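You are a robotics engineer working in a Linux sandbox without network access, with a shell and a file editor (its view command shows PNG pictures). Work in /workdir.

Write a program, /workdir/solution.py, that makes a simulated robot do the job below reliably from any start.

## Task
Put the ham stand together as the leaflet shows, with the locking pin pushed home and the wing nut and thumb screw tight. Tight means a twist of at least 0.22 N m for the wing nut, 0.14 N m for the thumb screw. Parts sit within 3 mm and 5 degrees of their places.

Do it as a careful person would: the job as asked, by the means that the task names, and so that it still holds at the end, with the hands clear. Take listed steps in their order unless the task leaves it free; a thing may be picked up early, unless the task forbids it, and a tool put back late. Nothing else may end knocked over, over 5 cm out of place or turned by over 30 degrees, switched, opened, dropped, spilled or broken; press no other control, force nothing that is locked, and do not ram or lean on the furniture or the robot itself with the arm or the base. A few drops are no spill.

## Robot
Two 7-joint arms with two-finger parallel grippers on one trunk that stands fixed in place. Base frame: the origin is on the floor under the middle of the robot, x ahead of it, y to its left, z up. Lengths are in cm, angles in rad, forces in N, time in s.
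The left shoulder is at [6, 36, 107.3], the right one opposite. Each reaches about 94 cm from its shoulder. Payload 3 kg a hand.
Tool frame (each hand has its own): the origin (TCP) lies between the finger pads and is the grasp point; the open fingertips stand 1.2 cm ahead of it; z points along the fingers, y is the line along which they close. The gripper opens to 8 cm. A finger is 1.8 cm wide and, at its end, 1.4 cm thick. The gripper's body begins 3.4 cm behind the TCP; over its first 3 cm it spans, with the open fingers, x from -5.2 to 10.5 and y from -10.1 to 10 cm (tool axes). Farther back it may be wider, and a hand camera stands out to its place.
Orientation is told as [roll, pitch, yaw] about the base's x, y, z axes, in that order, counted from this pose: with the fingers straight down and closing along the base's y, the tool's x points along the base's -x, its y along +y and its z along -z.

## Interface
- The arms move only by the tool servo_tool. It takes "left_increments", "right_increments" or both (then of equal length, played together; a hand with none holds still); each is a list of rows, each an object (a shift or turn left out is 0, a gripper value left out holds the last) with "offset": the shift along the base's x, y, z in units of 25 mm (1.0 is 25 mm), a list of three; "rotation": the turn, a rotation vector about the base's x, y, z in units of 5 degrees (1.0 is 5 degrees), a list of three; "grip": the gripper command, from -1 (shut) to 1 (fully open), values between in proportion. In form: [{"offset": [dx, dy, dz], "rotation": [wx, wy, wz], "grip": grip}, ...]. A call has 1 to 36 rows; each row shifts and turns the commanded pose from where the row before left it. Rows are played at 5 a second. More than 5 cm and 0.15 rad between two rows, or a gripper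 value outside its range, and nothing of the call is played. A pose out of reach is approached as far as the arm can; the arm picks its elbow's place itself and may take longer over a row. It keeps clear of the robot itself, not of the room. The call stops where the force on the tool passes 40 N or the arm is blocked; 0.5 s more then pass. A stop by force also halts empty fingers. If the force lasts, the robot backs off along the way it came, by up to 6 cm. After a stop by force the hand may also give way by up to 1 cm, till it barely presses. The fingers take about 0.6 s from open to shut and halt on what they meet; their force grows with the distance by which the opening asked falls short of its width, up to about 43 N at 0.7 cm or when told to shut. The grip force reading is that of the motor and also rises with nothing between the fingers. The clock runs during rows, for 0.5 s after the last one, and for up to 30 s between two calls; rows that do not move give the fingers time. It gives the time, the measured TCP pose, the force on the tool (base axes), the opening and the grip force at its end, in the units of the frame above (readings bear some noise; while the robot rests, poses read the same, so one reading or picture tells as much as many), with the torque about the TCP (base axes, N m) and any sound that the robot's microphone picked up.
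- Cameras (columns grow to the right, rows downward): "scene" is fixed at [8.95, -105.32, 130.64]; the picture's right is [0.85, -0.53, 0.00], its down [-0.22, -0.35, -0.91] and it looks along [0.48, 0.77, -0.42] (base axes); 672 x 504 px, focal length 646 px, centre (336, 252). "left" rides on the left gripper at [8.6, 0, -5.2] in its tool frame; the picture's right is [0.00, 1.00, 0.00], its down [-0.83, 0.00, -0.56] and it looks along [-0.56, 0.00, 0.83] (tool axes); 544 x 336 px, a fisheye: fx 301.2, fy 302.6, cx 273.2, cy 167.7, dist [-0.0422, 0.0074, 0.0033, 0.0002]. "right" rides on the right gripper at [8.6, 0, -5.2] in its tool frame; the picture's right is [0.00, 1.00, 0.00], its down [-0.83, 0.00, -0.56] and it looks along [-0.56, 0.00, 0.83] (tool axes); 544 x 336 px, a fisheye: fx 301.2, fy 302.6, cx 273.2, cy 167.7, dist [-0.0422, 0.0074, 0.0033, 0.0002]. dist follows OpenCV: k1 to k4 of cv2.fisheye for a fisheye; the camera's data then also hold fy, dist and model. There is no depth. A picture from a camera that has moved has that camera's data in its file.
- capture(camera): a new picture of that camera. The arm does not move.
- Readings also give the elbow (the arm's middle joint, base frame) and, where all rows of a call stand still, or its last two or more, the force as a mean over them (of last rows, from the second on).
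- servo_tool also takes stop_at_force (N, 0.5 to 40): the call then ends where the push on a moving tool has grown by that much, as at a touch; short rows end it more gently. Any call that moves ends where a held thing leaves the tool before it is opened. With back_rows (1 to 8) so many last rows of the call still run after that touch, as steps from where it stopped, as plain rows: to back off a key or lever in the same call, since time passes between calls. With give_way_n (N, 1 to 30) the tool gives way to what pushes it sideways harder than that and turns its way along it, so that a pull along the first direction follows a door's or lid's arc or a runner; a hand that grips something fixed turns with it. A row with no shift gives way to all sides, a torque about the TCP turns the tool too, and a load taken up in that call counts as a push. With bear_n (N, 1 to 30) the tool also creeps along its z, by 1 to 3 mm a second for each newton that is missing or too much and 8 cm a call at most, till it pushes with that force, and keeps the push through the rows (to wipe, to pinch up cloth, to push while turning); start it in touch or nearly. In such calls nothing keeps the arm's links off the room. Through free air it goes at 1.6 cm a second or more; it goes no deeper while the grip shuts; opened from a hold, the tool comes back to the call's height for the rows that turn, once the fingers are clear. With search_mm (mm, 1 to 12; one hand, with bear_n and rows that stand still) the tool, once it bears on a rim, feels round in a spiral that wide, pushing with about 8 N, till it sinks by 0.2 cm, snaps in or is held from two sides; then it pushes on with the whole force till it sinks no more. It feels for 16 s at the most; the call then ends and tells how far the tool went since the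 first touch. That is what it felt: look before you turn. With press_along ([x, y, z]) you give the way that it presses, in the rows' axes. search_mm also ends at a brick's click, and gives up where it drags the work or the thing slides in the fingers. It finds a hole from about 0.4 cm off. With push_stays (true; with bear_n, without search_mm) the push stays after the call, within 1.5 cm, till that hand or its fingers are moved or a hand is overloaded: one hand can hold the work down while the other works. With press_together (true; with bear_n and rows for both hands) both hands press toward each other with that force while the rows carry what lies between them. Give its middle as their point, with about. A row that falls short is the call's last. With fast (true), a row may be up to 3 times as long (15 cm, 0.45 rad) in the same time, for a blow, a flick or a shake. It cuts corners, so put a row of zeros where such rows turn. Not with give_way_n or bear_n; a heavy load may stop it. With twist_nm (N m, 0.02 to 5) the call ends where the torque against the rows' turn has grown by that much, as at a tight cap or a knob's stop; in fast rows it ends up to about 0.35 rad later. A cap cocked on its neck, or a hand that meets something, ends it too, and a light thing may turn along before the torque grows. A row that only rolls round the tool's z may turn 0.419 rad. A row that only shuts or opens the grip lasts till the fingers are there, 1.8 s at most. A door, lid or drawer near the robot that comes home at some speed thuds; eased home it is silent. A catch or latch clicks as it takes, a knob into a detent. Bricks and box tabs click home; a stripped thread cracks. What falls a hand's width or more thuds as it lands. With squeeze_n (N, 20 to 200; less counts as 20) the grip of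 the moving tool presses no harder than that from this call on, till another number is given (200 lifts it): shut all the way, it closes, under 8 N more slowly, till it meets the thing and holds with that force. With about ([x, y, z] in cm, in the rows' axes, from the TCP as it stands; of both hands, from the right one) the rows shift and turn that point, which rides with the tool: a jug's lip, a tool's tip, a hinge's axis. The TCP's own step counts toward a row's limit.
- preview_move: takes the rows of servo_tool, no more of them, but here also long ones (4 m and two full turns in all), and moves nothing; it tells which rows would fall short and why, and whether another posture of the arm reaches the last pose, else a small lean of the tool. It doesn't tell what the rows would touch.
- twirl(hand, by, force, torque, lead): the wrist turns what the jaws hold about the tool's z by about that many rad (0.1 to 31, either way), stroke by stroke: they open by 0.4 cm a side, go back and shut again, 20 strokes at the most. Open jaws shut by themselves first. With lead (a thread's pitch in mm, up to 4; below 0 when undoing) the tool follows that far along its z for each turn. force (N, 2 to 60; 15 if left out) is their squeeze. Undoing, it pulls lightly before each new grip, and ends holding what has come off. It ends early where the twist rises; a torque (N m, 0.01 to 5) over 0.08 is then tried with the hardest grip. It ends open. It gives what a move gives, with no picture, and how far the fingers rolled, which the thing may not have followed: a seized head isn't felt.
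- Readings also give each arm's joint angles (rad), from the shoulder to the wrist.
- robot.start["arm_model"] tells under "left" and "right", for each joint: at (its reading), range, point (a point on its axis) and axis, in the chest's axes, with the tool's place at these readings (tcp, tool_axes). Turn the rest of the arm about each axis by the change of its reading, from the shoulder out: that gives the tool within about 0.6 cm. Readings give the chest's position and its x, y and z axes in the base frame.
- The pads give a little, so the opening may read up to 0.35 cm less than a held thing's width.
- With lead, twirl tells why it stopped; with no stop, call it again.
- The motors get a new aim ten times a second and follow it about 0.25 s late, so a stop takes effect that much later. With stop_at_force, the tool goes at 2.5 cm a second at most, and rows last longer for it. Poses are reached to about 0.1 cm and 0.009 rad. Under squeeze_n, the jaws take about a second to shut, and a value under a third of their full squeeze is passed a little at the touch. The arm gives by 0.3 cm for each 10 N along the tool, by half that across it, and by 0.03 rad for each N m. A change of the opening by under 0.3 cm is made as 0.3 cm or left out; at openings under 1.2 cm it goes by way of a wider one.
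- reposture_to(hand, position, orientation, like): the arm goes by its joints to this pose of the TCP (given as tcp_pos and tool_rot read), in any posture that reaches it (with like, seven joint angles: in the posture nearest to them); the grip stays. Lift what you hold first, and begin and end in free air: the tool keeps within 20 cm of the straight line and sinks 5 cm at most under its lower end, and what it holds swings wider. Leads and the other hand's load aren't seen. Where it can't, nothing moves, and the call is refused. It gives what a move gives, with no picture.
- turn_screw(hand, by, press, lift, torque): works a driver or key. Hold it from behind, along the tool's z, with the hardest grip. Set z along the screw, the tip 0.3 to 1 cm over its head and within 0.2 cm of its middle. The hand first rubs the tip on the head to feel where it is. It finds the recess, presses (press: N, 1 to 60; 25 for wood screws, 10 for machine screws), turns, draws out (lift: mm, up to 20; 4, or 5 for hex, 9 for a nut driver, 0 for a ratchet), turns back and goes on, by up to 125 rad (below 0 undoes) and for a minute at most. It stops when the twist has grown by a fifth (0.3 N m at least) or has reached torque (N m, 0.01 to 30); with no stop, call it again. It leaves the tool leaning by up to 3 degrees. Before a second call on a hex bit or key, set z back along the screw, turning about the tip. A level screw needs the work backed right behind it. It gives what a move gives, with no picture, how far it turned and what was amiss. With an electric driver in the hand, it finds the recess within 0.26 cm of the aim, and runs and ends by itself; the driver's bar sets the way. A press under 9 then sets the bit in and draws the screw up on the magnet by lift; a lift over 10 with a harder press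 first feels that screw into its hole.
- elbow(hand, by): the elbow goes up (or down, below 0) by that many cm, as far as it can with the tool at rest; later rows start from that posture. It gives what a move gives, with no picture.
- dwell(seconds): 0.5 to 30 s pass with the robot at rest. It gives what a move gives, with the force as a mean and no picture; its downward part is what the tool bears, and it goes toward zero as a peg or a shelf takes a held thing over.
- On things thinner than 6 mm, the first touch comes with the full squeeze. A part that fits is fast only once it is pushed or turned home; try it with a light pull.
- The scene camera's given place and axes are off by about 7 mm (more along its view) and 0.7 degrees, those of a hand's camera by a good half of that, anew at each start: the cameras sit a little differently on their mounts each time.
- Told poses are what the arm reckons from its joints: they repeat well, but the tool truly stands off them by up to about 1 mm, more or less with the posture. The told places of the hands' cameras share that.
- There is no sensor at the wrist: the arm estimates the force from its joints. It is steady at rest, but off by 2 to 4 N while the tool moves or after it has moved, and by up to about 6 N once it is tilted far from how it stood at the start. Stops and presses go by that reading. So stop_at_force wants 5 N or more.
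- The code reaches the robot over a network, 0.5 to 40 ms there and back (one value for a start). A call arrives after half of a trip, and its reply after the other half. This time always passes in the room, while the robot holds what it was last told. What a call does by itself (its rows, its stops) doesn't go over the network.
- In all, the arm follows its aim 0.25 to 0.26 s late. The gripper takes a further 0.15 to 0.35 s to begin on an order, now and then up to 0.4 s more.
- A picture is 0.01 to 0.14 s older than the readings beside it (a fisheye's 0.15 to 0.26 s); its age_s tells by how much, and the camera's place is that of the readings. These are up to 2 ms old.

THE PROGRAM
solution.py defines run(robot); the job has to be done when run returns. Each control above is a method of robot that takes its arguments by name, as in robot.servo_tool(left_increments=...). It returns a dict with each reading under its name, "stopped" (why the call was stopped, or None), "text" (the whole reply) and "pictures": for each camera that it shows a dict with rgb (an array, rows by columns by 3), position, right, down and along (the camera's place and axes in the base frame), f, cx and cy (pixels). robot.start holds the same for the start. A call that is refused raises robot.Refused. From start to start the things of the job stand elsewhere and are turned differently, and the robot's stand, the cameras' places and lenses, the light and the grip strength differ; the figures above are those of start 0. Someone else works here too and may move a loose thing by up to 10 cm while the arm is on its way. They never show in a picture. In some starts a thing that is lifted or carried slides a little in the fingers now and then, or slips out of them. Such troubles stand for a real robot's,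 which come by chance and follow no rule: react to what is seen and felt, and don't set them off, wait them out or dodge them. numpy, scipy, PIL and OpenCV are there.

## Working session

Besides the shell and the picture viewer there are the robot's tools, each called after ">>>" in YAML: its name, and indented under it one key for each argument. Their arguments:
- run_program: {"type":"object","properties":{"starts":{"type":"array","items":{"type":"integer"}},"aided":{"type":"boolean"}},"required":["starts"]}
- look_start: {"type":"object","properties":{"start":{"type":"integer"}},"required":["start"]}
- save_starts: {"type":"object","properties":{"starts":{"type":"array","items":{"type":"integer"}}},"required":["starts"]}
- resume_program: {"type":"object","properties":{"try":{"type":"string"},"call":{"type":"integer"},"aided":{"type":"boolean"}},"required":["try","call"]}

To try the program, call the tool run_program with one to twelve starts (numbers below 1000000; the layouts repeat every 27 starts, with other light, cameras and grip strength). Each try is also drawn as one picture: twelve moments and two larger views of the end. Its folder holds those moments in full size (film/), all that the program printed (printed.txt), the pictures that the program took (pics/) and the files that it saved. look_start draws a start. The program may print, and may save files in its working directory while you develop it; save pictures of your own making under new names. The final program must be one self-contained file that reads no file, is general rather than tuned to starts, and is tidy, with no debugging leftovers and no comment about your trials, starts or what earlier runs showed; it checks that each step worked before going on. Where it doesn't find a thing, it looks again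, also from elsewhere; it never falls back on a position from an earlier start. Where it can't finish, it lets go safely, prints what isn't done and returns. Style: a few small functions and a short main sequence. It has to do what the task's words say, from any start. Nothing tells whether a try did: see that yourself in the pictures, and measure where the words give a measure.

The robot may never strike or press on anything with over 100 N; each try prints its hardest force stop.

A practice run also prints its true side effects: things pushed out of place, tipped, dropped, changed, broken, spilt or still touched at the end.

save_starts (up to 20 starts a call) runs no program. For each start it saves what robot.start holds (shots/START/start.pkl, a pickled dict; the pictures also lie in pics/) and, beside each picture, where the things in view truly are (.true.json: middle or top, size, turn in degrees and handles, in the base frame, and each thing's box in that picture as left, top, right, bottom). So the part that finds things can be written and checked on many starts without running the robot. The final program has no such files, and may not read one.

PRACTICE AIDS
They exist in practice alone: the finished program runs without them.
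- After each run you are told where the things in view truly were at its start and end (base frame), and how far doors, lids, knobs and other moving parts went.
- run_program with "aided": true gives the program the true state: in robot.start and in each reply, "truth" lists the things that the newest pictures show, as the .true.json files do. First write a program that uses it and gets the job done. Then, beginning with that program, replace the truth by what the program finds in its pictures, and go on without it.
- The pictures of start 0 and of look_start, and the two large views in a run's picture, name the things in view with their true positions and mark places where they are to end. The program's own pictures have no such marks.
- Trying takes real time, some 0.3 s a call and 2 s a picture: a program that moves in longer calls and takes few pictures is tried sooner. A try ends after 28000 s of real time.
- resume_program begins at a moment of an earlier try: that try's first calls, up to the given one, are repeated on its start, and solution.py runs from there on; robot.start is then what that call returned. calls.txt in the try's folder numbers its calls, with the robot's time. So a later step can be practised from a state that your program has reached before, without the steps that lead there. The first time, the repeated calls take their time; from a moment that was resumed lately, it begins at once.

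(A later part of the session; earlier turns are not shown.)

```bash
cd /workdir; cat src/c_arm.py src/d_see.py
```

```text
# ---------------------------------------------------------------- the arms

MARGIN = 1.6
BACK = 4.


class Trouble(Exception):
    """A step did not work."""


class NoWay(Trouble):
    """An arm cannot get to a pose."""


class Thing:
    """A shape and where it is."""

    def __init__(self, name, shape, at):
        self.name, self.shape, self.pose = name, shape, at

    @property
    def middle(self):
        return carry(self.pose, self.shape.middle)

    def nudge(self, step):
        """Shifts it and turns it about its middle."""
        self.pose = nudge(self.pose @ shift(*self.shape.middle), step) @ shift(*-self.shape.middle)


def clearance(points, things, radii=0., far=3.):
    """For each set of points, or of balls, how far it stays from the things; no more than far is told."""
    flat, radii = points.reshape(-1, 3), np.broadcast_to(radii, points.shape[:-1]).ravel()
    least, low, high = np.full(len(flat), far), points.min(-2), points.max(-2)
    reach = far + radii.max()
    for thing in things:
        corners = carry(thing.pose, thing.shape.corners)
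        lo, hi = corners.min(0) - reach, corners.max(0) + reach
        near = np.flatnonzero(np.repeat(((high > lo) & (low < hi)).all(-1), points.shape[-2]))
        near = near[((flat[near] > lo) & (flat[near] < hi)).all(1)]
        if len(near):
            least[near] = np.minimum(least[near], thing.shape.depth(carry(inv(thing.pose), flat[near])) - radii[near])
    return least.reshape(points.shape[:-1]).min(-1)


class Chain:
    """The kinematics of one arm, for many postures at once."""
    RADII = np.array([6.5, 5.5, 5.5, 6.5, 6.2, 6.5, 6.8, 6.8, 8.5])

    def __init__(self, start, side):
        model, chest = start['arm_model'][side], pose(start['chest position'], np.transpose(start['chest axes']))
        self.at, (self.low, self.high) = np.array(model['at']), np.transpose(model['range'])
        self.points, self.axes = carry(chest, model['point']), unit(np.array(model['axis']) @ chest[:3, :3].T)
        self.tool, self.mirror = read_pose(start, side), np.sign(self.axes[0, 2])
        self.low, self.high = self.low + (.2, .1, 1.5, .55, .9, .9, .12), self.high - (.2, .1, 1.5, .15, .9, .15, .12)

    def forward(self, q):
        """The tool's poses, and a point and the axis of each joint."""
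        frame, points, axes = np.tile(np.eye(4), (len(q), 1, 1)), [], []
        for point, axis, angle in zip(self.points, self.axes, (q - self.at).T[..., None, None]):
            points.append(carry(frame, point[None])[:, 0])
            axes.append(frame[:, :3, :3] @ axis)
            spin = np.zeros((4, 4))
            spin[:3] = np.c_[np.cross(np.eye(3), axis), np.cross(point, axis)]
            frame = frame @ (np.eye(4) + np.sin(angle) * spin + (1 - np.cos(angle)) * (spin @ spin))
        return frame @ self.tool, np.stack(points, 1), np.stack(axes, 1)

    def seed(self, tools):
        """Elbow-up postures that point the arm at the tools and roll the hand like them."""
        way = tools[:, :3, 3] - 20 * tools[:, :3, 2] - self.points[0]
        q = np.tile([0, .4, 0, 1.7, 0, 1.5, 0], (len(tools), 1))
        q[:, 0] = np.arctan2(way[:, 1], way[:, 0]) * self.mirror
        now, _, axes = self.forward(q)
        spin = tools[:, :3, :3] @ np.swapaxes(now[:, :3, :3], 1, 2)
        sine = (axes[:, 6] * np.cross(np.swapaxes(now[:, :3, :3], 1, 2), np.swapaxes(tools[:, :3, :3], 1, 2)).sum(1)).sum(1)
        cosine = np.trace(spin, axis1=1, axis2=2) - (now[:, :3, 2] * tools[:, :3, 2]).sum(1)
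        middle = (self.low[6] + self.high[6]) / 2
        q[:, 6] = (np.arctan2(sine, cosine) - middle + np.pi) % (2 * np.pi) + middle - np.pi
        return q

    def solve(self, tools, q=None, pull=.1, rounds=16):
        """Postures that come nearest to the tool poses, and the strain in each: infinite where it falls short."""
        q = self.seed(tools) if q is None else np.array(np.broadcast_to(q, (len(tools), 7)))
        for left in range(rounds, -1, -1):
            now, points, axes = self.forward(q)
            miss = np.c_[(tools - now)[:, :3, 3] / 30, np.cross(now[:, :3, :3], tools[:, :3, :3], axis=1).sum(2) / 2]
            if left:
                rates = np.concatenate([np.cross(axes, now[:, None, :3, 3] - points) / 30, axes], 2)
                ease = -pull * (left > 4) * q * (0, 0, 1, 0, .5, 0, 0)
                wanted = miss - (ease[:, None] @ rates)[:, 0]
                rates = rates * np.where((q <= self.low) | (q >= self.high), .1 if left % 4 else 1, 1)[..., None]
                step = ease + (rates @ np.linalg.solve(np.swapaxes(rates, 1, 2) @ rates + .003 * np.eye(6), wanted[..., None]))[..., 0]
                q = (q + step / np.maximum(1, abs(step).max(1, keepdims=True) / .4)).clip(self.low, self.high)
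        room = np.minimum(q - self.low, self.high - q)
        strain = ((1 - room / .4).clip(0) ** 2).sum(1) + .3 * (q[:, 2] ** 2 + q[:, 4] ** 2)
        facing = (now[:, :3, :3] * tools[:, :3, :3]).sum((1, 2)) > 2
        return q, np.where((np.linalg.norm(miss, axis=1) < .003) & facing, strain, np.inf)

    def balls(self, q):
        """Where the balls lie that enclose the wrist and the forearm."""
        tool, points, axes = self.forward(q)
        forearm = [points[:, 5] + self.mirror * (inward * axes[:, 5] - back * axes[:, 4])
                   for back, inward in ((0, 0), (0, 7.5), (9, 6.5), (19, 2), (28, 0))]
        return np.stack([tool[:, :3, 3] - back * tool[:, :3, 2] for back in (14, 19, 25)] + forearm + [points[:, 3]], 1)


def read_pose(reply, side):
    return pose(reply[side + '_tcp_pos'], Rotation.from_euler('xyz', reply[side + '_tool_rot']).as_matrix()) @ turn(Y, 180)


def row_for(a, b):
    step = gap(a, b)
    return dict(offset=list(step[:3] / 2.5), rotation=list(np.degrees(step[3:]) / 5))


def jaws(width):
    return dict(grip=float(np.clip(width / 4 - 1, -1, 1)))


class Arm:
    """One arm: its latest readings, what it holds, and its moves."""

    def __init__(self, robot, side):
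        self.robot, self.side, self.chain = robot, side, Chain(robot.start, side)
        self.aim = self.held = self.hold = self.leg = None
        self.shunned = []
        self.note(robot.start)
        lens = robot.start['pictures'][side]
        self.mount = inv(self.tool) @ pose(lens['position'], Rotation.from_matrix(np.c_[lens['right'], lens['down'], lens['along']]).as_matrix())

    def note(self, reply):
        side = self.side
        self.tool, self.joints = read_pose(reply, side), np.array(reply[side + '_joint angles'])
        self.width = reply[side + '_grip_width']
        if self.held:
            self.held.pose = self.tool @ self.hold
            if self.width < self.leg.grasp.width - .55:
                name, self.held = self.held.name, None
                raise Trouble('the %s has slipped out' % name)
        return reply

    def play(self, rows, **options):
        return self.note(self.robot.servo_tool(**{self.side + '_increments': rows}, **options))

    def follow(self, poses, **options):
        """Takes the tool through poses that lie a row apart.  Tells why it was stopped, if it was."""
        for first in range(0, len(poses), 36):
            piece = list(poses[first:first + 36])
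            rows = [row_for(a, b) for a, b in zip([self.tool if first == 0 else poses[first - 1]] + piece, piece)]
            stopped = self.play(rows, **options)['stopped']
            if stopped:
                return stopped

    def move(self, to, step=2., **options):
        """A straight move."""
        return self.follow(between([self.tool, to], step), **options)

    def settle(self, to):
        """Goes to a pose near by as exactly as the joints' steps allow."""
        for _ in range(5):
            self.move(to, step=.4)
            if apart(self.tool, to)[0] < .045:
                break

    def bear(self, way, newtons, rows=8, **options):
        """Creeps on till the hand pushes with a force."""
        return self.play([{}] * rows, bear_n=newtons, press_along=list(way), **options)

    def twist(self, count):
        """The torque about the upright, as a mean of some readings at rest."""
        return np.mean([self.robot.dwell(seconds=.5)[self.side + '_wrist_torque'][2] for _ in range(count)])

    def roll(self, degrees, pace, before=(), after=(), **options):
        """Rolls the tool about its own z, by so many degrees a row."""
        count = int(abs(degrees) / pace) + 1
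        return self.play([*before, *[dict(rotation=list(self.tool[:3, 2] * degrees / count / 5))] * count, *after], **options)['stopped']

    def wrist_room(self):
        """How many degrees the tool can still roll about its own z: back and on."""
        return sorted(np.degrees(self.chain.mirror * (limit[6] - self.joints[6])) for limit in (self.chain.low, self.chain.high))

    def grip(self, width, **options):
        self.play([jaws(width), {}], **options)

    def body(self, tool=None):
        """This arm as a thing in the other one's way: as it stands, or as it would at a tool pose, with some margin."""
        tool, q, margin = (self.tool, self.joints[None], 0) if tool is None else (tool, self.chain.solve(tool[None])[0], 1)
        balls = carry(inv(tool), self.chain.balls(q)[0])
        cube = lathe((.5, -1), (1.05, -.45), (1.05, .45), (.5, 1), n=8)
        bodies = HAND + [carry(finger, body) for finger in fingers(self.width) for body in FINGER]
        return Thing(self.side + ' arm', Solid(bodies + [at + r * cube for at, r in zip(balls, self.chain.RADII + margin)]), tool)

    def room(self, q, things, tools=None, width=None):
        """The clearance of the arm, and of what it holds, in each of these postures."""
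        points = hand_points(self.width if width is None else width)
        if self.held:
            points = np.vstack([points, carry(self.hold, self.held.shape.skin)])
        tools = self.chain.forward(q)[0] if tools is None else tools
        return np.minimum(clearance(carry(tools, points), things), clearance(self.chain.balls(q), things, self.chain.RADII))

    def route(self, to, end, things):
        """The shortest clear chain of straight joint moves to a posture, by way of postures round both ends and high between them."""
        scattered = np.random.default_rng(0).normal((-.5, 0, 1), 1, (60, 3)) * np.linspace(1.5, 9, 60)[:, None]
        offsets = np.vstack([np.outer((3, 6, 10, 15, 22, 30), Z), scattered])
        middle = (self.joints + end) / 2
        high = shift(-8, 0, 20) @ self.chain.forward(middle[None])[0][0]
        nodes = np.vstack([self.chain.solve(np.array([shift(*offset) @ at for offset in offsets[::k]]), q)[0]
                           for at, q, k in ((self.tool, self.joints, 1), (to, end, 1), (high, middle, 3))])
        nodes = np.vstack([self.joints, end, nodes[self.room(nodes, things) > MARGIN]])
        rooms = self.room(nodes, things)
        rooms[:2] -= .1 + abs(rooms[:2]) / 2
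        lengths = np.linalg.norm((nodes[:, None] - nodes) * (1, 1, .7, .7, .4, .4, .2), axis=2) + .1

        @functools.cache
        def clear(a, b):
            way = abs(nodes[b] - nodes[a]).max()
            share = np.linspace(0, 1, int(way / .03) + 3)
            needed = np.minimum(np.minimum(rooms[a] + 3 * way * share, rooms[b] + 3 * way * (1 - share)), MARGIN - .1)
            q = nodes[a] + share[:, None] * (nodes[b] - nodes[a])
            return all((self.room(q[k::3], things) >= needed[k::3]).all() for k in (1, 0, 2))

        for _ in range(600):
            before, path = dijkstra(lengths, indices=0, return_predecessors=True)[1], [1]
            if before[1] < 0:
                break
            while path[0]:
                path.insert(0, before[path[0]])
            edges = sorted(zip(path, path[1:]), key=lambda edge: rooms[list(edge)].min())
            blocked = next((edge for edge in edges if not clear(*edge)), None)
            if not blocked:
                return nodes[path]
            lengths[blocked] = 0
            lengths[:, [node for node in blocked if node > 1]] *= 1.1
        raise NoWay('the %s arm finds no free way' % self.side)

    def travel(self, to, things):
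        """Goes to a pose round whatever is in the way."""
        for _ in range(3):
            (end,), (strain,) = self.chain.solve(to[None], self.chain.solve((to @ shift(z=BACK))[None])[0], pull=0)
            if np.isinf(strain):
                raise NoWay('the %s arm cannot reach' % self.side)
            corners, poses = self.route(to, end, things), [self.tool]
            for a, b in zip(corners, corners[1:]):
                tools = self.chain.forward(np.linspace(a, b, 30))[0]
                errors = np.linspace(gap(tools[0], poses[-1]), gap(tools[-1], to) * (b == end).all(), 30)
                poses += between([nudge(*pair) for pair in zip(tools, errors)], 3.)
            stopped = self.follow(poses[1:])
            if stopped:
                raise Trouble(stopped)
            distance, angle = apart(self.tool, to)
            if distance < .4 and angle < 2:
                return
        raise NoWay('the %s arm falls short' % self.side)


def between(poses, step):
    """Poses along a path, at most step cm and 7 degrees apart and closer at its ends; the first is left out."""
    steps = np.array([gap(a, b) for a, b in zip(poses, poses[1:])])
    along = np.r_[0, np.cumsum(np.maximum(np.linalg.norm(steps[:, :3], axis=1) / step, np.linalg.norm(steps[:, 3:], axis=1) / .12) + 1e-6)]
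    for count in itertools.count(max(1, int(along[-1]))):
        pace = np.minimum(np.minimum(np.arange(count) + 1, count - np.arange(count)) * max(.3, .6 / step), 1)
        if pace.sum() >= along[-1]:
            break
    places = np.interp(np.cumsum(pace) / pace.sum() * along[-1], along, np.arange(len(poses)))
    return [nudge(poses[k], steps[k] * (place - k)) for place in places for k in [min(int(place), len(steps) - 1)]]


# ---------------------------------------------------------------- seeing

FINGER_SOLID = Solid(FINGER)
FAINT, UNSEEN, SEEN, SURE = .22, .26, .32, .42
DICE = np.random.default_rng(0).normal(size=(1500, 6)) * np.linspace(0, 1, 1500)[:, None] ** .15


class View:
    """A picture from a hand's camera, taken at rest."""

    def __init__(self, arm):
        arm.note(arm.robot.dwell(seconds=.5))
        self.lens = arm.robot.capture(camera=arm.side)['pictures'][arm.side]
        self.arm, self.tool, self.error = arm, arm.tool, np.zeros(6)
        self.blinds = [Thing('finger', FINGER_SOLID, arm.tool @ finger) for finger in fingers(arm.width)]
        self.image = cv2.GaussianBlur(255 * (self.lens['rgb'].astype(np.float32) / 255) ** 1.5, (0, 0), .7)
        self.size = np.array(self.image.shape[1::-1])
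        self.discount([])

    @property
    def camera(self):
        return nudge(self.tool @ self.arm.mount, self.error) if self.error.any() else self.tool @ self.arm.mount

    def project(self, x, y, z):
        """The columns and rows of points that are given in the camera's frame."""
        lens, r = self.lens, np.sqrt(x * x + y * y) + 1e-6
        angle = np.arctan2(r, z)
        square, bent = np.minimum(angle, 1.3) ** 2, 0
        for k in lens['dist'][::-1]:
            bent = (bent + float(k)) * square
        bent = (bent + 1) * angle / r
        return x * bent * float(lens['f']) + float(lens['cx']), y * bent * float(lens['fy']) + float(lens['cy'])

    def pixels(self, points):
        return np.stack(self.project(*carry(inv(self.camera), points).T), -1)

    def covers(self, points, margin):
        pixels = self.pixels(points)
        return ((pixels > -margin) & (pixels < self.size - 1 + margin)).all(-1)

    def sees(self, points, others):
        """Which of the points are in the picture and not hidden."""
        eye, seen = self.camera[:3, 3], self.covers(points, -4)
        rays = unit(points - eye)
        for other in list(others) + self.blinds:
            to = other.middle - eye
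            near = np.flatnonzero(seen & (to @ to - (rays @ to) ** 2 < other.shape.radius ** 2))
            if len(near):
                back = inv(other.pose)
                seen[near] = ~other.shape.hides(carry(back, points[near]), carry(back, eye))
        return seen

    def outline(self, thing, others=None):
        """The points of a thing's edges that it and the others don't hide, their pixels, the edges' normals and lengths."""
        rows = thing.shape.outline(carry(inv(thing.pose), self.camera[:3, 3]))
        if others is not None:
            rows = rows[self.sees(carry(thing.pose, rows[:, :3]), [other for other in others if other is not thing])]
        points = carry(thing.pose, rows[:, :3])
        pixels = self.pixels(points)
        along = (self.pixels(points + .01 * rows[:, 3:6] @ thing.pose[:3, :3].T) - pixels) * 100
        return points, pixels, unit(along)[:, ::-1] * (1, -1), np.linalg.norm(along, axis=1) * rows[:, 12]

    def offsets(self, pixels, normals, reach):
        """How far along each normal the picture has its edge, and how clear that is, from 0 to 1."""
        steps = np.arange(-reach - 1, reach + 1.01, .5)
        lines = pixels[:, None] + steps[:, None] * normals[:, None]
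        lines = [(lines + k * normals[:, None, ::-1] * (1, -1)).astype(np.float32) for k in (-1, 0, 1)]
        profile = np.mean([cv2.remap(self.image, line, None, cv2.INTER_LINEAR, borderMode=cv2.BORDER_REPLICATE) for line in lines], 0)
        slope = np.linalg.norm(profile[:, 2:] - profile[:, :-2], axis=2) / (2 * np.sqrt(profile.mean((1, 2)) + 8))[:, None]
        peak = (slope[:, 1:-1] >= slope[:, :-2]) & (slope[:, 1:-1] > slope[:, 2:])
        merit = peak * np.sqrt(slope[:, 1:-1]) * np.exp(-(steps[2:-2] / reach) ** 2)
        row, best = np.arange(len(pixels)), merit.argmax(1)
        a, b, c = (slope[row, best + k] for k in range(3))
        offset = steps[best + 2] + (.25 * (a - c) / np.minimum(a - 2 * b + c, -1e-6)).clip(-.5, .5)
        return offset, (merit[row, best] > 0) * (b > .12) * b / (b + .4)

    def discount(self, things):
        """Leaves what these things cover out of the edge maps; of a wide slab, only its rim."""
        self.maps, self.covered = {}, np.zeros(self.size[::-1], np.uint8)
        for thing in things + self.blinds:
            for body in thing.shape.bodies:
                corners = carry(thing.pose, body.hull.points)
                if body.hull.area > 1000:
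                    _, pixels, normals, lengths = self.outline(thing, [])
                    ends = pixels[:, None] + (lengths[:, None] * normals[:, ::-1] * (1, -1))[:, None] * [[-.5], [.5]]
                    cv2.polylines(self.covered, ends.round().astype(np.int32), False, 1, 2)
                elif self.covers(corners, 20).any():
                    rim = cv2.convexHull(self.pixels(corners).round().astype(np.int32))
                    cv2.polylines(cv2.fillConvexPoly(self.covered, rim, 1), [rim], True, 1, 2)

    def edge_maps(self, reach):
        """For eight directions: how much more of such an edge lies within reach of a pixel than is usual there."""
        if reach not in self.maps:
            rows, columns = np.gradient(self.image, axis=(0, 1))
            square = ((columns + 1j * rows) ** 2).sum(2) / (cv2.blur(self.image.mean(2), (9, 9)) + 8)
            slope, angle = np.sqrt(abs(square)).astype(np.float32), np.angle(square) / 2
            grid, across = np.mgrid[:self.size[1], :self.size[0]][::-1], np.array([np.cos(angle), np.sin(angle)])
            crest = np.all([slope >= cv2.remap(slope, *(grid + k * across).astype(np.float32), cv2.INTER_LINEAR) for k in (1, -1)], 0)
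            maps, crest = [], crest & (self.covered == 0)
            for way in np.arange(8) * np.pi / 8:
                edges = crest * (slope > .12) * slope / (slope + .4) * np.exp(-6 * np.sin(angle - way) ** 2)
                near = cv2.dilate(edges.astype(np.float32), cv2.getStructuringElement(cv2.MORPH_ELLIPSE, (2 * reach - 1,) * 2))
                maps.append(cv2.GaussianBlur(near, (0, 0), .3 + reach / 3) - .7 * cv2.GaussianBlur(near, (0, 0), 4 * reach) - .03)
            self.maps[reach] = np.pad((np.array(maps) * (self.covered == 0))[:, 2:-2, 2:-2], ((0, 0), (2, 2), (2, 2)))
        return self.maps[reach]

    def matches(self, thing, steps, blur, count, others=None):
        """The edge maps' values at so many points of a thing's outline, after each of many small steps of it."""
        points, _, normals, lengths = self.outline(thing, others)
        if lengths.sum() < 20:
            return np.zeros((len(steps), 0), np.float32)
        picks = np.searchsorted(np.cumsum(lengths), np.arange(.5, count) / count * lengths.sum())
        points, ways = points[picks], np.round(np.arctan2(*normals[picks].T[::-1]) * 8 / np.pi).astype(np.int32) % 8
        back, (width, height) = inv(self.camera), map(int, self.size)
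        maps = self.edge_maps(int(np.clip(blur * self.lens['f'] / np.linalg.norm(carry(back, thing.middle)) + 1, 2, 5)))
        rates = np.concatenate([np.tile(np.eye(3)[:, None], (1, count, 1)), np.cross(np.eye(3)[:, None], points - thing.middle)])
        rates = np.concatenate([rates @ back[:3, :3].T, carry(back, points)[None]]).transpose(2, 0, 1)
        columns, rows = self.project(*np.c_[steps, np.ones(len(steps))].astype(np.float32) @ rates.astype(np.float32))
        columns, rows = ((at + .5).clip(0, most - 1).astype(np.int32) for at, most in ((columns, width), (rows, height)))
        return maps.take((ways * height + rows) * width + columns)


def merits(thing, steps, views, *options):
    """How strongly the pictures speak for a thing after each of many steps."""
    values = np.hstack([np.zeros((len(steps), 0), np.float32)] + [view.matches(thing, steps, *options) for view in views])
    return values.sum(1) / np.sqrt((values != 0).sum(1) + 40)


def search(shape, poses, spots, step, views, count):
    """So many different poses, out of all poses at all spots, in which a shape matches the pictures best."""
    found, best = [], []
    cells = np.unique(np.floor((spots - spots.min(0, initial=1e3)) / max(13, 1.2 * shape.radius)), axis=0, return_inverse=True)[1]
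    for near in (spots[cells == cell] for cell in set(cells)):
        seeing = [view for view in views if view.covers(near, 0).any()]
        for at in poses:
            scores = merits(Thing('', shape, shift(*near.mean(0)) @ at), np.c_[near - near.mean(0), 0 * near], seeing, .6 * step, 40)
            found += [(scores[k], near[k], at) for k in np.argsort(-scores)[:3]]
    for _, spot, at in sorted(found, key=lambda entry: -entry[0]):
        if all(mismatch(shape, shift(*spot) @ at, other) > 2.5 * step for other in best):
            best.append(shift(*spot) @ at)
            if len(best) == count:
                break
    return best


def mismatch(shape, a, b):
    """How far at most the corners of a shape in one pose are from any in another."""
    corners = shape.corners[::1 + len(shape.corners) // 24]
    return np.linalg.norm(carry(a, corners)[:, None] - carry(b, shape.corners), axis=2).min(1).max()


def spread(shifts, turns, frame=np.eye(4)):
    """How far a pose may be off: cm along the axes of a frame and degrees about them."""
    return np.kron(np.eye(2), frame[:3, :3]) * np.r_[np.broadcast_to(shifts, 3), np.radians(np.broadcast_to(turns, 3))]


def rough_fit(thing, loose, views, others):
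    """Moves a thing, within its spread, to about where its edges match the pictures best."""
    x = np.zeros(6)
    for scale in (1.3, .6, .3):
        steps = scale * DICE
        scores = merits(thing, steps @ loose.T, views, .3 * scale * abs(loose[:3]).max(), 100, others) - .03 * ((x + steps) ** 2).sum(1)
        x += steps[scores.argmax()]
        thing.nudge(loose @ steps[scores.argmax()])


def fit(loose, views, others, reaches=(4, 3, 2, 1.5), calibrate=False):
    """Moves things, given with their spreads, until their edges lie on those in the pictures.

    Each outline may look a little swollen, and the cameras' mounts are fitted too if asked.
    Tells for each thing how well it agrees, from 0 to 1; one that is out of sight gets a middling score.
    """
    arms = list(dict.fromkeys(view.arm for view in views)) if calibrate else []
    spreads = dict(loose) | {view: spread(.04, .05) for view in views[len(views) == 1:]} | {arm: spread(.5, .6) for arm in arms}
    columns = {key: slice(6 * k, 6 * k + 6) for k, key in enumerate(spreads)}
    x, scores = np.zeros(6 * len(spreads) + len(loose)), np.full(len(loose), UNSEEN)
    for reach in reaches:
        parts = []
        for view, (k, thing) in itertools.product(views, enumerate(loose)):
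            points, pixels, normals, lengths = view.outline(thing, others)
            if len(points):
                pull = np.stack([((view.pixels(points + .01 * e) - pixels) * normals).sum(1) * 100 for e in np.eye(3)], 1)
                rates = np.zeros((len(points), len(x)))
                rates[:, -1 - k] = .6 * np.tanh(((pixels - pixels.mean(0)) * normals).sum(1) / 3)
                about_eye = -np.c_[pull, np.cross(points - view.camera[:3, 3], pull)]
                for key, rate in ((thing, np.c_[pull, np.cross(points - thing.middle, pull)]), (view, about_eye),
                                  (view.arm, about_eye @ np.kron(np.eye(2), view.tool[:3, :3]))):
                    if key in spreads:
                        rates[:, columns[key]] = rate @ spreads[key]
                parts.append((rates, *view.offsets(pixels, normals, reach), np.minimum(lengths / 4, 1), np.full(len(points), k)))
        if not parts:
            break
        rates, offsets, clear, lengths, owners = map(np.concatenate, zip(*parts))
        step = np.zeros(len(x))
        for _ in range(6):
            weights = clear * lengths / (1 + ((offsets - rates @ step) / (reach / 3)) ** 2) ** 2
            step = np.linalg.solve(rates.T @ (rates * weights[:, None]) + np.eye(len(x)), rates.T @ (weights * offsets) - x)
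        x[:-len(loose)] += step[:-len(loose)]
        for key in spreads:
            change = spreads[key] @ step[columns[key]]
            if key in loose:
                key.nudge(change)
            elif key in arms:
                key.mount = nudge(key.mount, change)
            else:
                key.error = key.error + change
        hits = clear * lengths * np.exp(-(offsets - rates @ step) ** 2)
        scores = (np.bincount(owners, hits, len(loose)) + 8 * UNSEEN) / (np.bincount(owners, lengths, len(loose)) + 8)
    for view in views:
        view.error = np.zeros(6)
    return scores
```

```bash
cd /workdir; cat src/e_plan.py src/f_bench.py
```

```text
# ---------------------------------------------------------------- planning

Stop = collections.namedtuple('Stop', 'pose way cost fold', defaults=(0, None))
Leg = collections.namedtuple('Leg', 'cost arm grasp source target')
NO_LEG = Leg(np.inf, None, None, None, None)
LIFT = 3.5 * Z


def tool_costs(arm, tools, widths, way, things, backs=BACK):
    """The cost of bringing the open hand to each pose from so far behind, and of drawing it away along the way."""
    widths, behind = np.broadcast_to(widths, len(tools)), tools.copy()
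    behind[:, :3, 3] -= np.reshape(backs, (-1, 1)) * tools[:, :3, 2]
    costs, least, tight = np.full(len(tools), np.inf), np.ones(len(tools)), np.zeros(len(tools))
    good = np.flatnonzero(tools[:, 2, 2] < .1)
    if len(good):
        good = good[clearance(carry(tools[good], np.vstack(HAND)), things, far=.5) > .08]
    q = np.zeros((len(tools), 7))
    if len(good):
        q[good], costs[good] = arm.chain.solve(tools[good])
    for moved in (tools, behind, shift(*way) @ tools, tools @ shift(z=-BACK / 3), shift(*.4 * unit(way)) @ tools):
        for width in set(widths[np.isfinite(costs)]):
            good = np.flatnonzero(np.isfinite(costs) & (widths == width))
            there, strain = arm.chain.solve(moved[good], q[good], pull=0, rounds=4)
            room = np.minimum(clearance(carry(moved[good], hand_points(width + SLACK)), things, far=.6),
                              clearance(arm.chain.balls(there), things, arm.chain.RADII, far=.6))
            least[good] = np.minimum(least[good], room + .4 * (moved is tools))
            tight[good] = np.maximum(tight[good], .1 - room)
            costs[good] = np.where(room > -.08, np.maximum(costs[good], strain), np.inf)
    good = np.flatnonzero(np.isfinite(costs))
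    if len(good):
        costs[good] += 3 * (clearance(carry(shift(z=5) @ behind[good], HAND_SKIN), things, far=1.) < 1)
    for tool in arm.shunned:
        costs += 5 * np.exp(-((tools - tool) ** 2 * (4, 4, 4, .05)).sum((1, 2)))
    return costs + 1.5 * (1 + tools[:, 2, 2]) + 8 * (1 - least / .6).clip(0) ** 2 + 100 * tight


def visit(arm, kind, stop, grasps, things):
    """What it costs an arm to hold a part at a stop by each grasp, and the best of the like poses of the part."""
    likes = stop.pose @ turns(stop.fold or kind.fold)
    tools = (likes @ np.array([grasp.tool for grasp in grasps])[:, None]).reshape(-1, 4, 4)
    widths, backs = np.repeat([(grasp.width, grasp.back + .5) for grasp in grasps], len(likes), axis=0).T
    costs = tool_costs(arm, tools, widths, stop.way, things, backs).reshape(-1, len(likes))
    return costs.min(1) + [grasp.cost for grasp in grasps], likes[costs.argmin(1)]


def plan(arms, kind, source, target, waysides, things, hands):
    """The first carry of the cheapest chain found that takes a part by wayside stops to a target, where one of the hands holds it."""
    tables = collections.defaultdict(lambda: np.full(len(kind.grasps), np.nan))

    def costs(arm, stop, which):
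        table = tables[arm, id(stop)]
        new = which[np.isnan(table[which])]
        if len(new):
            table[new] = visit(arm, kind, stop, [kind.grasps[k] for k in new], things)[0]
        return table[which]

    def carry_by(arm, a, b):
        which = np.arange(len(kind.grasps))
        which = which[np.isfinite(costs(arm, b if b is target else a, which))]
        if not len(which):
            return NO_LEG
        total = costs(arm, a, which) + costs(arm, b, which) + b.cost
        return Leg(total.min(), arm, kind.grasps[which[total.argmin()]], a, b)

    def leg(a, b):
        return min((carry_by(arm, a, b) for arm in (hands if b is target else arms)), key=lambda option: option.cost)

    first = leg(source, target)
    best, ahead, behind = first.cost, [], []
    for count, stop in enumerate(waysides):
        if best < 6 + count / 6:
            break
        ahead.append(leg(source, stop))
        behind.append(leg(stop, target))
        if ahead[-1].cost + behind[-1].cost < best:
            best, first = ahead[-1].cost + behind[-1].cost, ahead[-1]
    if best < np.inf:
        return first
    ahead, behind = (sorted((a for a in legs if a.cost < np.inf), key=lambda a: a.cost) for legs in (ahead, behind))
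    for a, b in sorted(itertools.product(ahead, behind), key=lambda pair: pair[0].cost + pair[1].cost):
        if leg(a.target, b.source).cost < np.inf:
            return a
    return NO_LEG


def waysides(kind, tops, things):
    """Free places on level tops where a part can be put down for a new grasp; the handiest first."""
    stops = []
    for top, spots in tops:
        for spot, rest in itertools.product(spots, kind.headings(kind.rests[:kind.steady], 30)):
            at = top.pose @ shift(*spot) @ rest
            points = carry(at, kind.skin)
            feet = carry(inv(top.pose), points[points[:, 2] < points[:, 2].min() + .1]) - spot
            borne = feet[top.shape.depth(feet + spot - .2 * Z) < 0]
            steady = len(borne) == len(feet) or len(borne) > 2 and (borne.min(0)[:2] < -1.2).all() and (borne.max(0)[:2] > 1.2).all()
            if steady and clearance(points[None] + .7 * Z, things)[0] > .6:
                stops.append(Stop(at, LIFT, 2 + np.hypot(at[0, 3] - 55, at[1, 3]) / 20))
    return sorted(stops, key=lambda stop: stop.cost)


# ---------------------------------------------------------------- the bench

TABLE = 80.
DOWN = turn(Y, 180)


def on_top(cm=.3, degrees=3.):
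    return spread((cm, cm, .03), (.1, .1, degrees))


def in_place(thing):
    """The spread of something that should have stayed where it was seen."""
    return spread((.1, .1, .04), .4) if thing.name in LEAFLET else on_top(.1, .4)


def in_hand(arm, loose=1.):
    small = loose * (arm.held.shape.radius < 3)
    return spread((.15 * loose, .03, .1 * loose), (.5 + 3 * small, 3 * (loose + small), 1 + small), arm.tool)


class Bench:
    """The two arms and all that is known to stand before them."""

    def __init__(self, robot):
        self.arms = [Arm(robot, side) for side in ('left', 'right')]
        self.things, self.known, self.done, self.missing = {}, {}, [], []
        self.rounds, self.first = itertools.count(), None

    def to_do(self):
        return [name for name in LEAFLET if name not in self.done]

    def other(self, arm):
        return self.arms[arm is self.arms[0]]

    def fences(self, part=None):
        """The table, and the room to keep out of: behind and beside the work, and where a missing part may be."""
        board, base = self.first = self.first or (self.things['board'].pose, self.things['base'].pose)
        back, end = 14.7, carry(inv(board), base[:3, 3])[0] + 23.4 + 8 * abs(board[:3, 1] @ base[:3, 0])
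        if part:
            back = max(back, carry(inv(board) @ part.pose, part.shape.corners)[:, 1].max() + 1.5)
        bodies = [box(-80, 120, -45, 80, -30, 0), box(-60, 100, 40, 80, 0, 50), box(-60, -25, -12, 80, 0, 21),
                  prism(0, -60, 100, (back, 0), (back, 3.8), (back + 1.7, 5.4), (80, 5.4), (80, 0)),
                  prism(0, end, 120, (-14, 0), (0, 26.7), (80, 26.7), (80, 0))]
        if self.missing:
            bodies.append(box(-24, 22, -16, 20, 0, 1.4 + max(LEAFLET[name][0].high[2] for name in self.missing)))
        return [Thing('fence', Solid([body]), board) for body in bodies]

    def obstacles(self, arm=None, part=None):
        """All that is in an arm's way, but for the part it works on."""
        things = [thing for thing in self.things.values() if thing is not part and not (arm and thing is arm.held)]
        return things + self.fences(part or arm and arm.aim) + ([self.other(arm).body()] if arm else [])

    def travel(self, arm, to):
        arm.travel(to, self.obstacles(arm))

    def approach(self, arm, to, **options):
        """A straight move to a pose near by, if the arm has room there."""
        if arm.room(arm.chain.solve(to[None], arm.joints, pull=0)[0], self.obstacles(arm), to[None])[0] < -.4:
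            raise Trouble('the %s arm has no room' % arm.side)
        arm.move(to, **options)

    def park(self, arm):
        rest = shift(36, -52 * arm.chain.mirror, 116) @ DOWN
        if apart(arm.tool, rest)[0] > 2:
            self.travel(arm, rest)

    def measure(self, loose, views, least=UNSEEN + .02):
        """Fits things to pictures and tells how well each agrees; one that scores too little keeps its pose."""
        others, poses = list(self.things.values()), [thing.pose for thing in loose]
        for thing in loose:
            rough_fit(thing, loose[thing], views, others)
        scores = fit(loose, views, others)
        for thing, score, before in zip(loose, scores, poses):
            thing.pose = thing.pose if score >= least else before
        for arm in self.arms:
            if arm.held in loose:
                arm.hold = inv(arm.tool) @ arm.held.pose
        return scores

    def look(self, arm, point, distance, unlike=(), side=Z):
        """Takes a picture of a point from a free place on one side of it, unlike the places of some earlier pictures."""
        if not self.other(arm).held:
            self.park(self.other(arm))
        turns = [turn(Z, yaw) @ turn(Y, -pitch) @ DOWN for yaw in range(0, 360, 20) for pitch in (-30, -15, 0, 15, 30)]
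        aims = [np.array((0, -.1, 1)) * distance * k for k in (1, 1.2, 1.4)]
        tools = np.array([shift(*point - carry(at @ arm.mount, aim)) @ at for at in turns for aim in aims])
        eyes, things = (tools @ arm.mount)[:, :3, 3], self.obstacles(arm)
        q, costs = arm.chain.solve(tools)
        costs += .3 * abs(q - arm.joints).sum(1) + 3 * (1 - unit(eyes - point) @ unit(side)) * np.linalg.norm(side) + 4 * np.linalg.norm(eyes - point, axis=1) / distance
        for view in unlike:
            costs += 2 * np.exp(-(np.array([apart(view.tool, at)[1] for at in tools]) / 50) ** 2)
            costs += 2 * np.exp(-(np.linalg.norm(eyes - view.camera[:3, 3], axis=1) / (.4 * distance)) ** 2)
        costs[arm.room(q, things, tools) < 2.5] = np.inf
        costs[clearance(np.linspace(point + 4 * unit(eyes - point), eyes, 30, axis=1), [*self.things.values(), things[-1]]) < .5] = np.inf
        for k in np.argsort(costs)[:np.isfinite(costs).sum()][:20:5]:
            with contextlib.suppress(NoWay):
                arm.travel(tools[k], things)
                return View(arm)
        raise Trouble('the %s arm finds no place to look from' % arm.side)

    def check(self, arm, thing, loose):
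        """Refits a thing from where an arm stands; if it is too faint from there, from farther off."""
        here = arm.tool
        if self.measure({thing: loose}, [View(arm)])[0] < UNSEEN:
            if self.measure({thing: loose}, self.looks(thing.middle, (16 + thing.shape.radius,) * 2, arm))[0] < UNSEEN + .02:
                raise Trouble('the %s is not where it was' % thing.name)
            self.travel(arm, here)

    def looks(self, point, distances, arm=None):
        """Pictures of a point from different sides."""
        views = []
        for distance in distances:
            views.append(self.look(arm or self.arms[int(point[1] < 0)], point, distance, views))
        return views


def place_of(bench, part):
    _, receiver, place = LEAFLET[part.name]
    return bench.things[receiver].pose @ place


def offset(bench, part):
    """How far a part is out of its place along its way in and across it, and by how many degrees it is turned."""
    off, kind = inv(place_of(bench, part)) @ part.pose, part.shape
    if kind.fold == ROUND or kind is NUT:
        off = off @ turn(Z, -heading(off))
    return off[2, 3], np.hypot(*off[:2, 3]), min(apart(off, like)[1] for like in turns(kind.fold))


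def seated(bench, part, out=0.):
    """Whether a part is in its place, or no farther than so much from it on its way in."""
    height, aside, angle = offset(bench, part)
    return -.3 < height < .25 + out and aside < .25 + out / 10 and angle < 4 + np.degrees(.1 / part.shape.radius) + 4 * out


# ---------------------------------------------------------------- finding things

def grid(centre, reach, step):
    """Spots on the table round a point."""
    spots = np.mgrid[-reach:reach:step, -reach:reach:step, :1].reshape(3, -1).T + (step / 2, step / 2, 0)
    return spots[np.linalg.norm(spots, axis=1) < reach] + (*centre[:2], TABLE)


def resting_spots(bench, centre, reach, step):
    """Where a part may rest near a point: on the table, on the board or the base, or on the crockery behind them."""
    spots, tops = grid(centre, reach, step), [bench.things['board'], bench.things['base']]
    outside = [(abs(carry(inv(top.pose), spots)[:, :2]) - top.shape.high[:2]).max(1) for top in tops]
    back = carry(inv(tops[0].pose), spots)[:, 1]
    levels = [(0, (np.min(outside, 0) > -1.5) & (back > -16.5)), (1.4, outside[0] < 1.5), (2.8, outside[1] < 1.5), (3.7, back > 18)]
    return np.vstack([spots[where] + height * Z for height, where in levels])


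def guesses(bench, thing, poses, spots, step, views):
    """Poses of a thing that the pictures speak for, each after its score; the best comes first."""
    others, found = [other for other in bench.things.values() if other is not thing], []
    for view in views:
        view.discount(others)
    for thing.pose in search(thing.shape, poses, spots, step, views, 6):
        score, = bench.measure({thing: spread(.7 * step, np.degrees(step / thing.shape.radius))}, views, 0)
        if clearance(carry(thing.pose, thing.shape.corners)[None], others)[0] > -.5:
            found.append((score, thing.pose))
    for view in views:
        view.discount([])
    return sorted(found, key=lambda guess: -guess[0])


def calibrate(bench, views):
    """Fits the cameras' mounts along with all that has been found."""
    loose = {thing: spread(.1, 1) if thing.name in LEAFLET else on_top(.5, 2) for thing in bench.things.values()}
    return fit(loose, views, list(loose), (14, 10, 7, 5, 3, 2, 1.5, 1.5)[4 * (len(loose) > 2):], calibrate=True)


def find_tops(bench, old):
    """Finds the board and the base, first from afar, and tells the pictures that it took."""
    table = Thing('table', Solid([box(48, 150, -100, 100, 0, TABLE + 24)]), np.eye(4))
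    aside = 3 * np.sin(2 * next(bench.rounds))
    for arm in bench.arms:
        arm.travel(shift(44, aside - 24 * arm.chain.mirror, TABLE + 40) @ DOWN, [table, bench.other(arm).body(), *old.values()])
    views, found = [View(arm) for arm in bench.arms], {}
    for name, shape, yaws in (('board', BOARD, range(-135, -44, 3)), ('base', BASE, range(0, 360, 3))):
        top = Thing(name, shape, None)
        best = guesses(bench, top, [turn(Z, yaw) for yaw in yaws], grid((70, 0), 42, 1.2), 1.2, views)
        if not best or best[0][0] < FAINT:
            raise Trouble('the %s is not in sight' % name)
        top.pose = flat(best[0][1], TABLE)
        found[name] = top
    bench.things.update(found)
    for name in bench.done:
        bench.things[name] = Thing(name, old[name].shape, found['base'].pose @ inv(old['base'].pose) @ old[name].pose)
    for arm, top in zip(bench.arms, found.values()):
        views += bench.looks(top.middle, (27,) * 4, arm)
    if calibrate(bench, views)[:2].min() < SEEN:
        raise Trouble('the board and the base are not clear in the pictures')
    return views


def confirm(bench, part, poses, views):
    """Whether the pictures show a part in one of some likely poses."""
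    for part.pose in poses:
        if bench.measure({part: spread((.15, .15, .05), 1.5)}, views)[0] > SEEN + .04:
            return True
    return False


def scrutinize(bench, part, at, step):
    """Looks closely where a part may be: the best score, its pose and the pictures."""
    kind, part.pose = part.shape, at
    try:
        views = bench.looks(part.middle, (12 + 1.5 * kind.radius,) * 3)
    except Trouble:
        return 0, at, []
    spots = resting_spots(bench, part.middle, 1 + kind.radius / 3, step)
    found = [(bench.measure({part: spread(step, np.degrees(step / kind.radius))}, views, 0)[0], part.pose)]
    found += guesses(bench, part, kind.headings(kind.leans, min(20, np.degrees(step / kind.radius))), spots, step, views)
    return *max(found, key=lambda guess: guess[0]), views


def locate(bench, part, views, last):
    """Finds a part where it was last, or else anywhere; tells the pictures that it took of it."""
    kind, found = part.shape, []
    step = min(1.2, kind.radius / 4.5)
    tried = [scrutinize(bench, part, at, .8 * step) for at in last]
    spots = resting_spots(bench, carry(bench.things['board'].pose, (10, 4, 0)), 38 + 20 * len(last), step)
    for rest in kind.rests:
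        if all(guess[0] < SURE for guess in tried + found):
            found += guesses(bench, part, kind.headings([rest], np.degrees(step / kind.radius)), spots, step, views)
    for _, at in sorted(found, key=lambda guess: -guess[0]):
        if len(tried) < 6 and all(score < SURE and np.linalg.norm(carry(at - other, kind.middle)) > 2 for score, other, _ in tried):
            tried.append(scrutinize(bench, part, at, .8 * step))
    score, part.pose, close = max(tried, key=lambda guess: guess[0], default=(0, None, None))
    if score < (SEEN if kind.radius < 3 else SURE - .02):
        raise Trouble('the %s is not in sight' % part.name)
    return close


def review(bench, views):
    """Looks closely at the newest part of the stand, and strikes off those that are no longer in their places."""
    newest = bench.things[bench.done[-1] if bench.done else 'base']
    views = views + bench.looks(newest.middle, (17, 17), bench.arms[1])
    scores = dict(zip(bench.things, calibrate(bench, views)))
    for name in list(bench.done):
        if scores[name] < FAINT or not seated(bench, bench.things[name]):
            bench.done.remove(name)
            raise Trouble('the %s is out of its place' % name)


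def take_stock(bench, doubted):
    """Finds everything anew; a doubted part is not expected where it was."""
    old, bench.things = bench.known | bench.things, {}
    bench.known, bench.missing = old, sorted(bench.to_do(), key=lambda name: -LEAFLET[name][0].high[2])
    views = find_tops(bench, old)
    board = bench.things['board'].pose
    for name in list(bench.missing):
        part, likely = Thing(name, LEAFLET[name][0], None), [board @ HOLDERS[name]] if name in HOLDERS else []
        if name in old and name != doubted:
            likely += [old[name].pose, board @ inv(old['board'].pose) @ old[name].pose]
        if confirm(bench, part, likely, views[2:]):
            bench.things[name] = part
            bench.missing.remove(name)
    while bench.missing:
        part = Thing(bench.missing[0], LEAFLET[bench.missing[0]][0], None)
        views += locate(bench, part, views[:10], [old[part.name].pose] if part.name in old else [])
        bench.things[bench.missing.pop(0)] = part
    review(bench, views)
```

```bash
cd /workdir; cat src/g_steps.py
```

```text
# ---------------------------------------------------------------- carrying

def opening(tool, width, things):
    """The opening of the jaws round a width that leaves most room on both sides of the fingers."""
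    def tightness(wide):
        rooms = [clearance(carry(tool, hand_points(wide))[None], [thing], far=1.)[0] for thing in things] + [(wide - width) / 2 - .1]
        return np.exp(-np.array(rooms) / .15).sum() - wide / 100

    return min(np.minimum(8, width + np.array([.6, .8, 1.1, 1.5, 2])), key=tightness)


def level(part):
    """Of the like poses of a lying round part, takes the one whose line of closing is level."""
    axis = part.pose[:3, 2]
    if part.shape.fold == ROUND and abs(axis[2]) < .95:
        across = unit(np.cross(Z, axis))
        part.pose = pose(part.pose[:3, 3], np.c_[np.cross(across, axis), across, axis])


def seize(bench, arm, part, grasp):
    """Shuts the jaws on a part, after a look at it from close by."""
    arm.aim = part
    arm.shunned.append(part.pose @ grasp.tool)
    things = bench.obstacles(arm)
    arm.grip(opening(part.pose @ grasp.tool, grasp.width, things))
    arm.travel(part.pose @ grasp.tool @ shift(z=-grasp.back), things)
    bench.check(arm, part, on_top(.25, np.degrees(.25 / part.shape.radius)))
    tool = part.pose @ grasp.tool
    bench.approach(arm, tool @ shift(z=-grasp.back))
    arm.move(tool @ shift(z=-2), step=.7)
    arm.move(tool, step=.5, stop_at_force=10)
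    if apart(arm.tool, tool)[0] > .5:
        raise Trouble('the hand met something on its way to the ' + part.name)
    arm.settle(tool)
    arm.grip(0, squeeze_n=200)
    if abs(arm.width + .08 - grasp.width) > .4:
        raise Trouble('the jaws missed the ' + part.name)


def take(bench, leg, part):
    """Takes hold of a part by the grasp of a leg."""
    arm, grasp = leg.arm, leg.grasp
    bench.park(bench.other(arm))
    part.pose = visit(arm, part.shape, leg.source, [grasp], bench.obstacles(arm, part))[1][0]
    seize(bench, arm, part, grasp)
    arm.held, arm.hold, arm.leg = part, inv(arm.tool) @ part.pose, leg._replace(source=Stop(part.pose, LIFT))
    arm.hold[1, 3] -= (arm.hold @ grasp.tool)[1, 3]
    arm.hold = turn(X, grasp.skew) @ arm.hold


def pick(bench, leg, part):
    take(bench, leg, part)
    leg.arm.move(shift(*leg.source.way) @ leg.arm.tool, step=.7)
    bench.measure({part: in_hand(leg.arm)}, [View(leg.arm)])


def withdraw(bench, arm, part):
    """Opens the jaws and draws the hand back from a part."""
    arm.held = None
    arm.grip(opening(arm.tool, arm.width + .1, bench.obstacles(arm)))
    points = carry(inv(arm.tool) @ part.pose, part.shape.skin)
    arm.move(arm.tool @ shift(z=min(-3.5, points[abs(points[:, 0]) < 2.2, 2].min(initial=0) - 2.5)), step=1)


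def align(bench, arm, receiver, place, way):
    """Moves the held part to a way before a place on a receiver, by the look of both; tells that place.

    If the way is level, the other hand's camera looks on from the side.
    """
    part, watchers = arm.held, [arm]
    if abs(unit(way)[2]) < .5:
        watchers.append(bench.other(arm))
        bench.look(watchers[1], part.pose[:3, 3], 18, side=8 * receiver.pose[:3, 0] + 4 * unit(way))
    for loose in (1.2, .5):
        views = [View(watcher) for watcher in watchers]
        steep = max(.1, -views[0].camera[2, 2])
        held, taker = bench.measure({part: in_hand(arm, loose), receiver: steep * in_place(receiver)}, views)
        if held < SEEN:
            bench.measure({part: in_hand(arm, 4)}, views, SURE - .04)
        if taker < FAINT:
            raise Trouble('the %s is not where it was' % receiver.name)
        bench.approach(arm, shift(*way) @ receiver.pose @ place @ inv(arm.hold), step=.5)
    return receiver.pose @ place


def hover(bench, arm, stop, receiver, over):
    """Brings the held part so far over a stop and tells where it is to go."""
    place = inv(receiver.pose) @ visit(arm, arm.held.shape, stop, [arm.leg.grasp], bench.obstacles(arm))[1][0]
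    bench.travel(arm, shift(*stop.way) @ receiver.pose @ place @ inv(arm.hold))
    return align(bench, arm, receiver, place, unit(stop.way) * (over + .3))


def lower(arm, goal, over):
    """Lowers the held part to a pose, feeling round if it lands on a rim."""
    def height():
        return (arm.held.pose - goal)[2, 3]

    arm.settle(shift(z=over + .2) @ goal @ inv(arm.hold))
    if arm.move(shift(z=-.1) @ goal @ inv(arm.hold), step=.2, stop_at_force=6):
        arm.bear(-Z, 5)
        if height() > max(.4, over - .5):
            arm.bear(-Z, 6, rows=2, search_mm=3)
        if height() > .3:
            arm.move(shift(z=-.1 - height()) @ arm.tool, step=.2, stop_at_force=8)
    if height() > .45:
        arm.move(shift(z=over + 1 - height()) @ arm.tool, step=.4)
        raise Trouble('the %s does not go down' % arm.held.name)
    arm.held.pose = goal


def put_down(bench, arm, stop):
    """Leaves the held part at a stop on the board, the base or the table, and sees how it has come to rest."""
    part = arm.held
    top = min((bench.things[name] for name in ('board', 'base')), key=lambda top: clearance(stop.pose[None, None, :3, 3], [top], far=50.))
    if part.name in HOLDERS and apart(stop.pose, top.pose @ HOLDERS[part.name])[0] < .5:
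        lower(arm, hover(bench, arm, stop, top, part.shape.stroke), part.shape.stroke)
    else:
        goal = hover(bench, arm, stop, top, .6)
        arm.move(shift(z=-.1) @ goal @ inv(arm.hold), step=.2, stop_at_force=6)
        part.pose = goal
    withdraw(bench, arm, part)
    if bench.measure({part: spread((.2, .2, .1), np.degrees(.2 / part.shape.radius))}, [View(arm)])[0] < SEEN + .04:
        locate(bench, part, [], [part.pose])


def stops_for(bench, part):
    """Where a part can wait."""
    board, base = bench.things['board'], bench.things['base']
    tops = [(board, [(x, y, 1.4) for x in (-14, -7, 0, 7, 14) for y in (-11, -4, 3)]),
            (base, [(x, y, 2.8) for x in (-18, -8, 0, 8) for y in (-5.6, 5.6)] + [(0, 0, 2.55), (8, 0, 2.8)])]
    return waysides(part.shape, tops, bench.obstacles(None, part))


def move_aside(bench, part, suits):
    """Takes a loose part to a stop far from the base where it suits; tells whether there is one."""
    level(part)
    for stop in sorted(stops_for(bench, part), key=lambda stop: -apart(stop.pose, bench.things['base'].pose)[0]):
        leg = plan(bench.arms, part.shape, Stop(part.pose, LIFT), stop, [], bench.obstacles(None, part), bench.arms)
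        if leg.cost < 15 and suits(Thing(part.name, part.shape, stop.pose)):
            pick(bench, leg, part)
            put_down(bench, leg.arm, stop)
            return True
    return False


def make_room(bench, part, target, leg_for):
    """Moves a loose part away that keeps the hands from a part or from its target."""
    points = np.vstack([carry(at, part.shape.skin) for at in (part.pose, target.pose)])[None]
    loose = [bench.things[name] for name in bench.to_do() if name != part.name]
    for other in sorted(loose, key=lambda other: clearance(points, [other], far=30.))[:3]:
        rest = [thing for thing in bench.obstacles(None, part) if thing is not other]
        if leg_for(rest).arm and move_aside(bench, other, lambda ghost: clearance(points, [ghost], far=9.)[0] > 8 and leg_for(rest + [ghost]).arm):
            return
    raise Trouble('there is no way to grasp the %s and carry it to its place' % part.name)


def fetch(bench, part, target, hands):
    """Gets a part into one of the hands by a grasp that suits its target, with stops on the way if need be; tells the arm."""
    def leg_for(things):
        return plan(bench.arms, part.shape, Stop(part.pose, LIFT), target, stops_for(bench, part), things, hands)

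    for _ in range(5):
        level(part)
        leg = leg_for(bench.obstacles(None, part))
        if not leg.arm:
            make_room(bench, part, target, leg_for)
            continue
        pick(bench, leg, part)
        if leg.target is target:
            return leg.arm
        put_down(bench, leg.arm, leg.target)
    raise Trouble('the %s gets no nearer to its place' % part.name)
```

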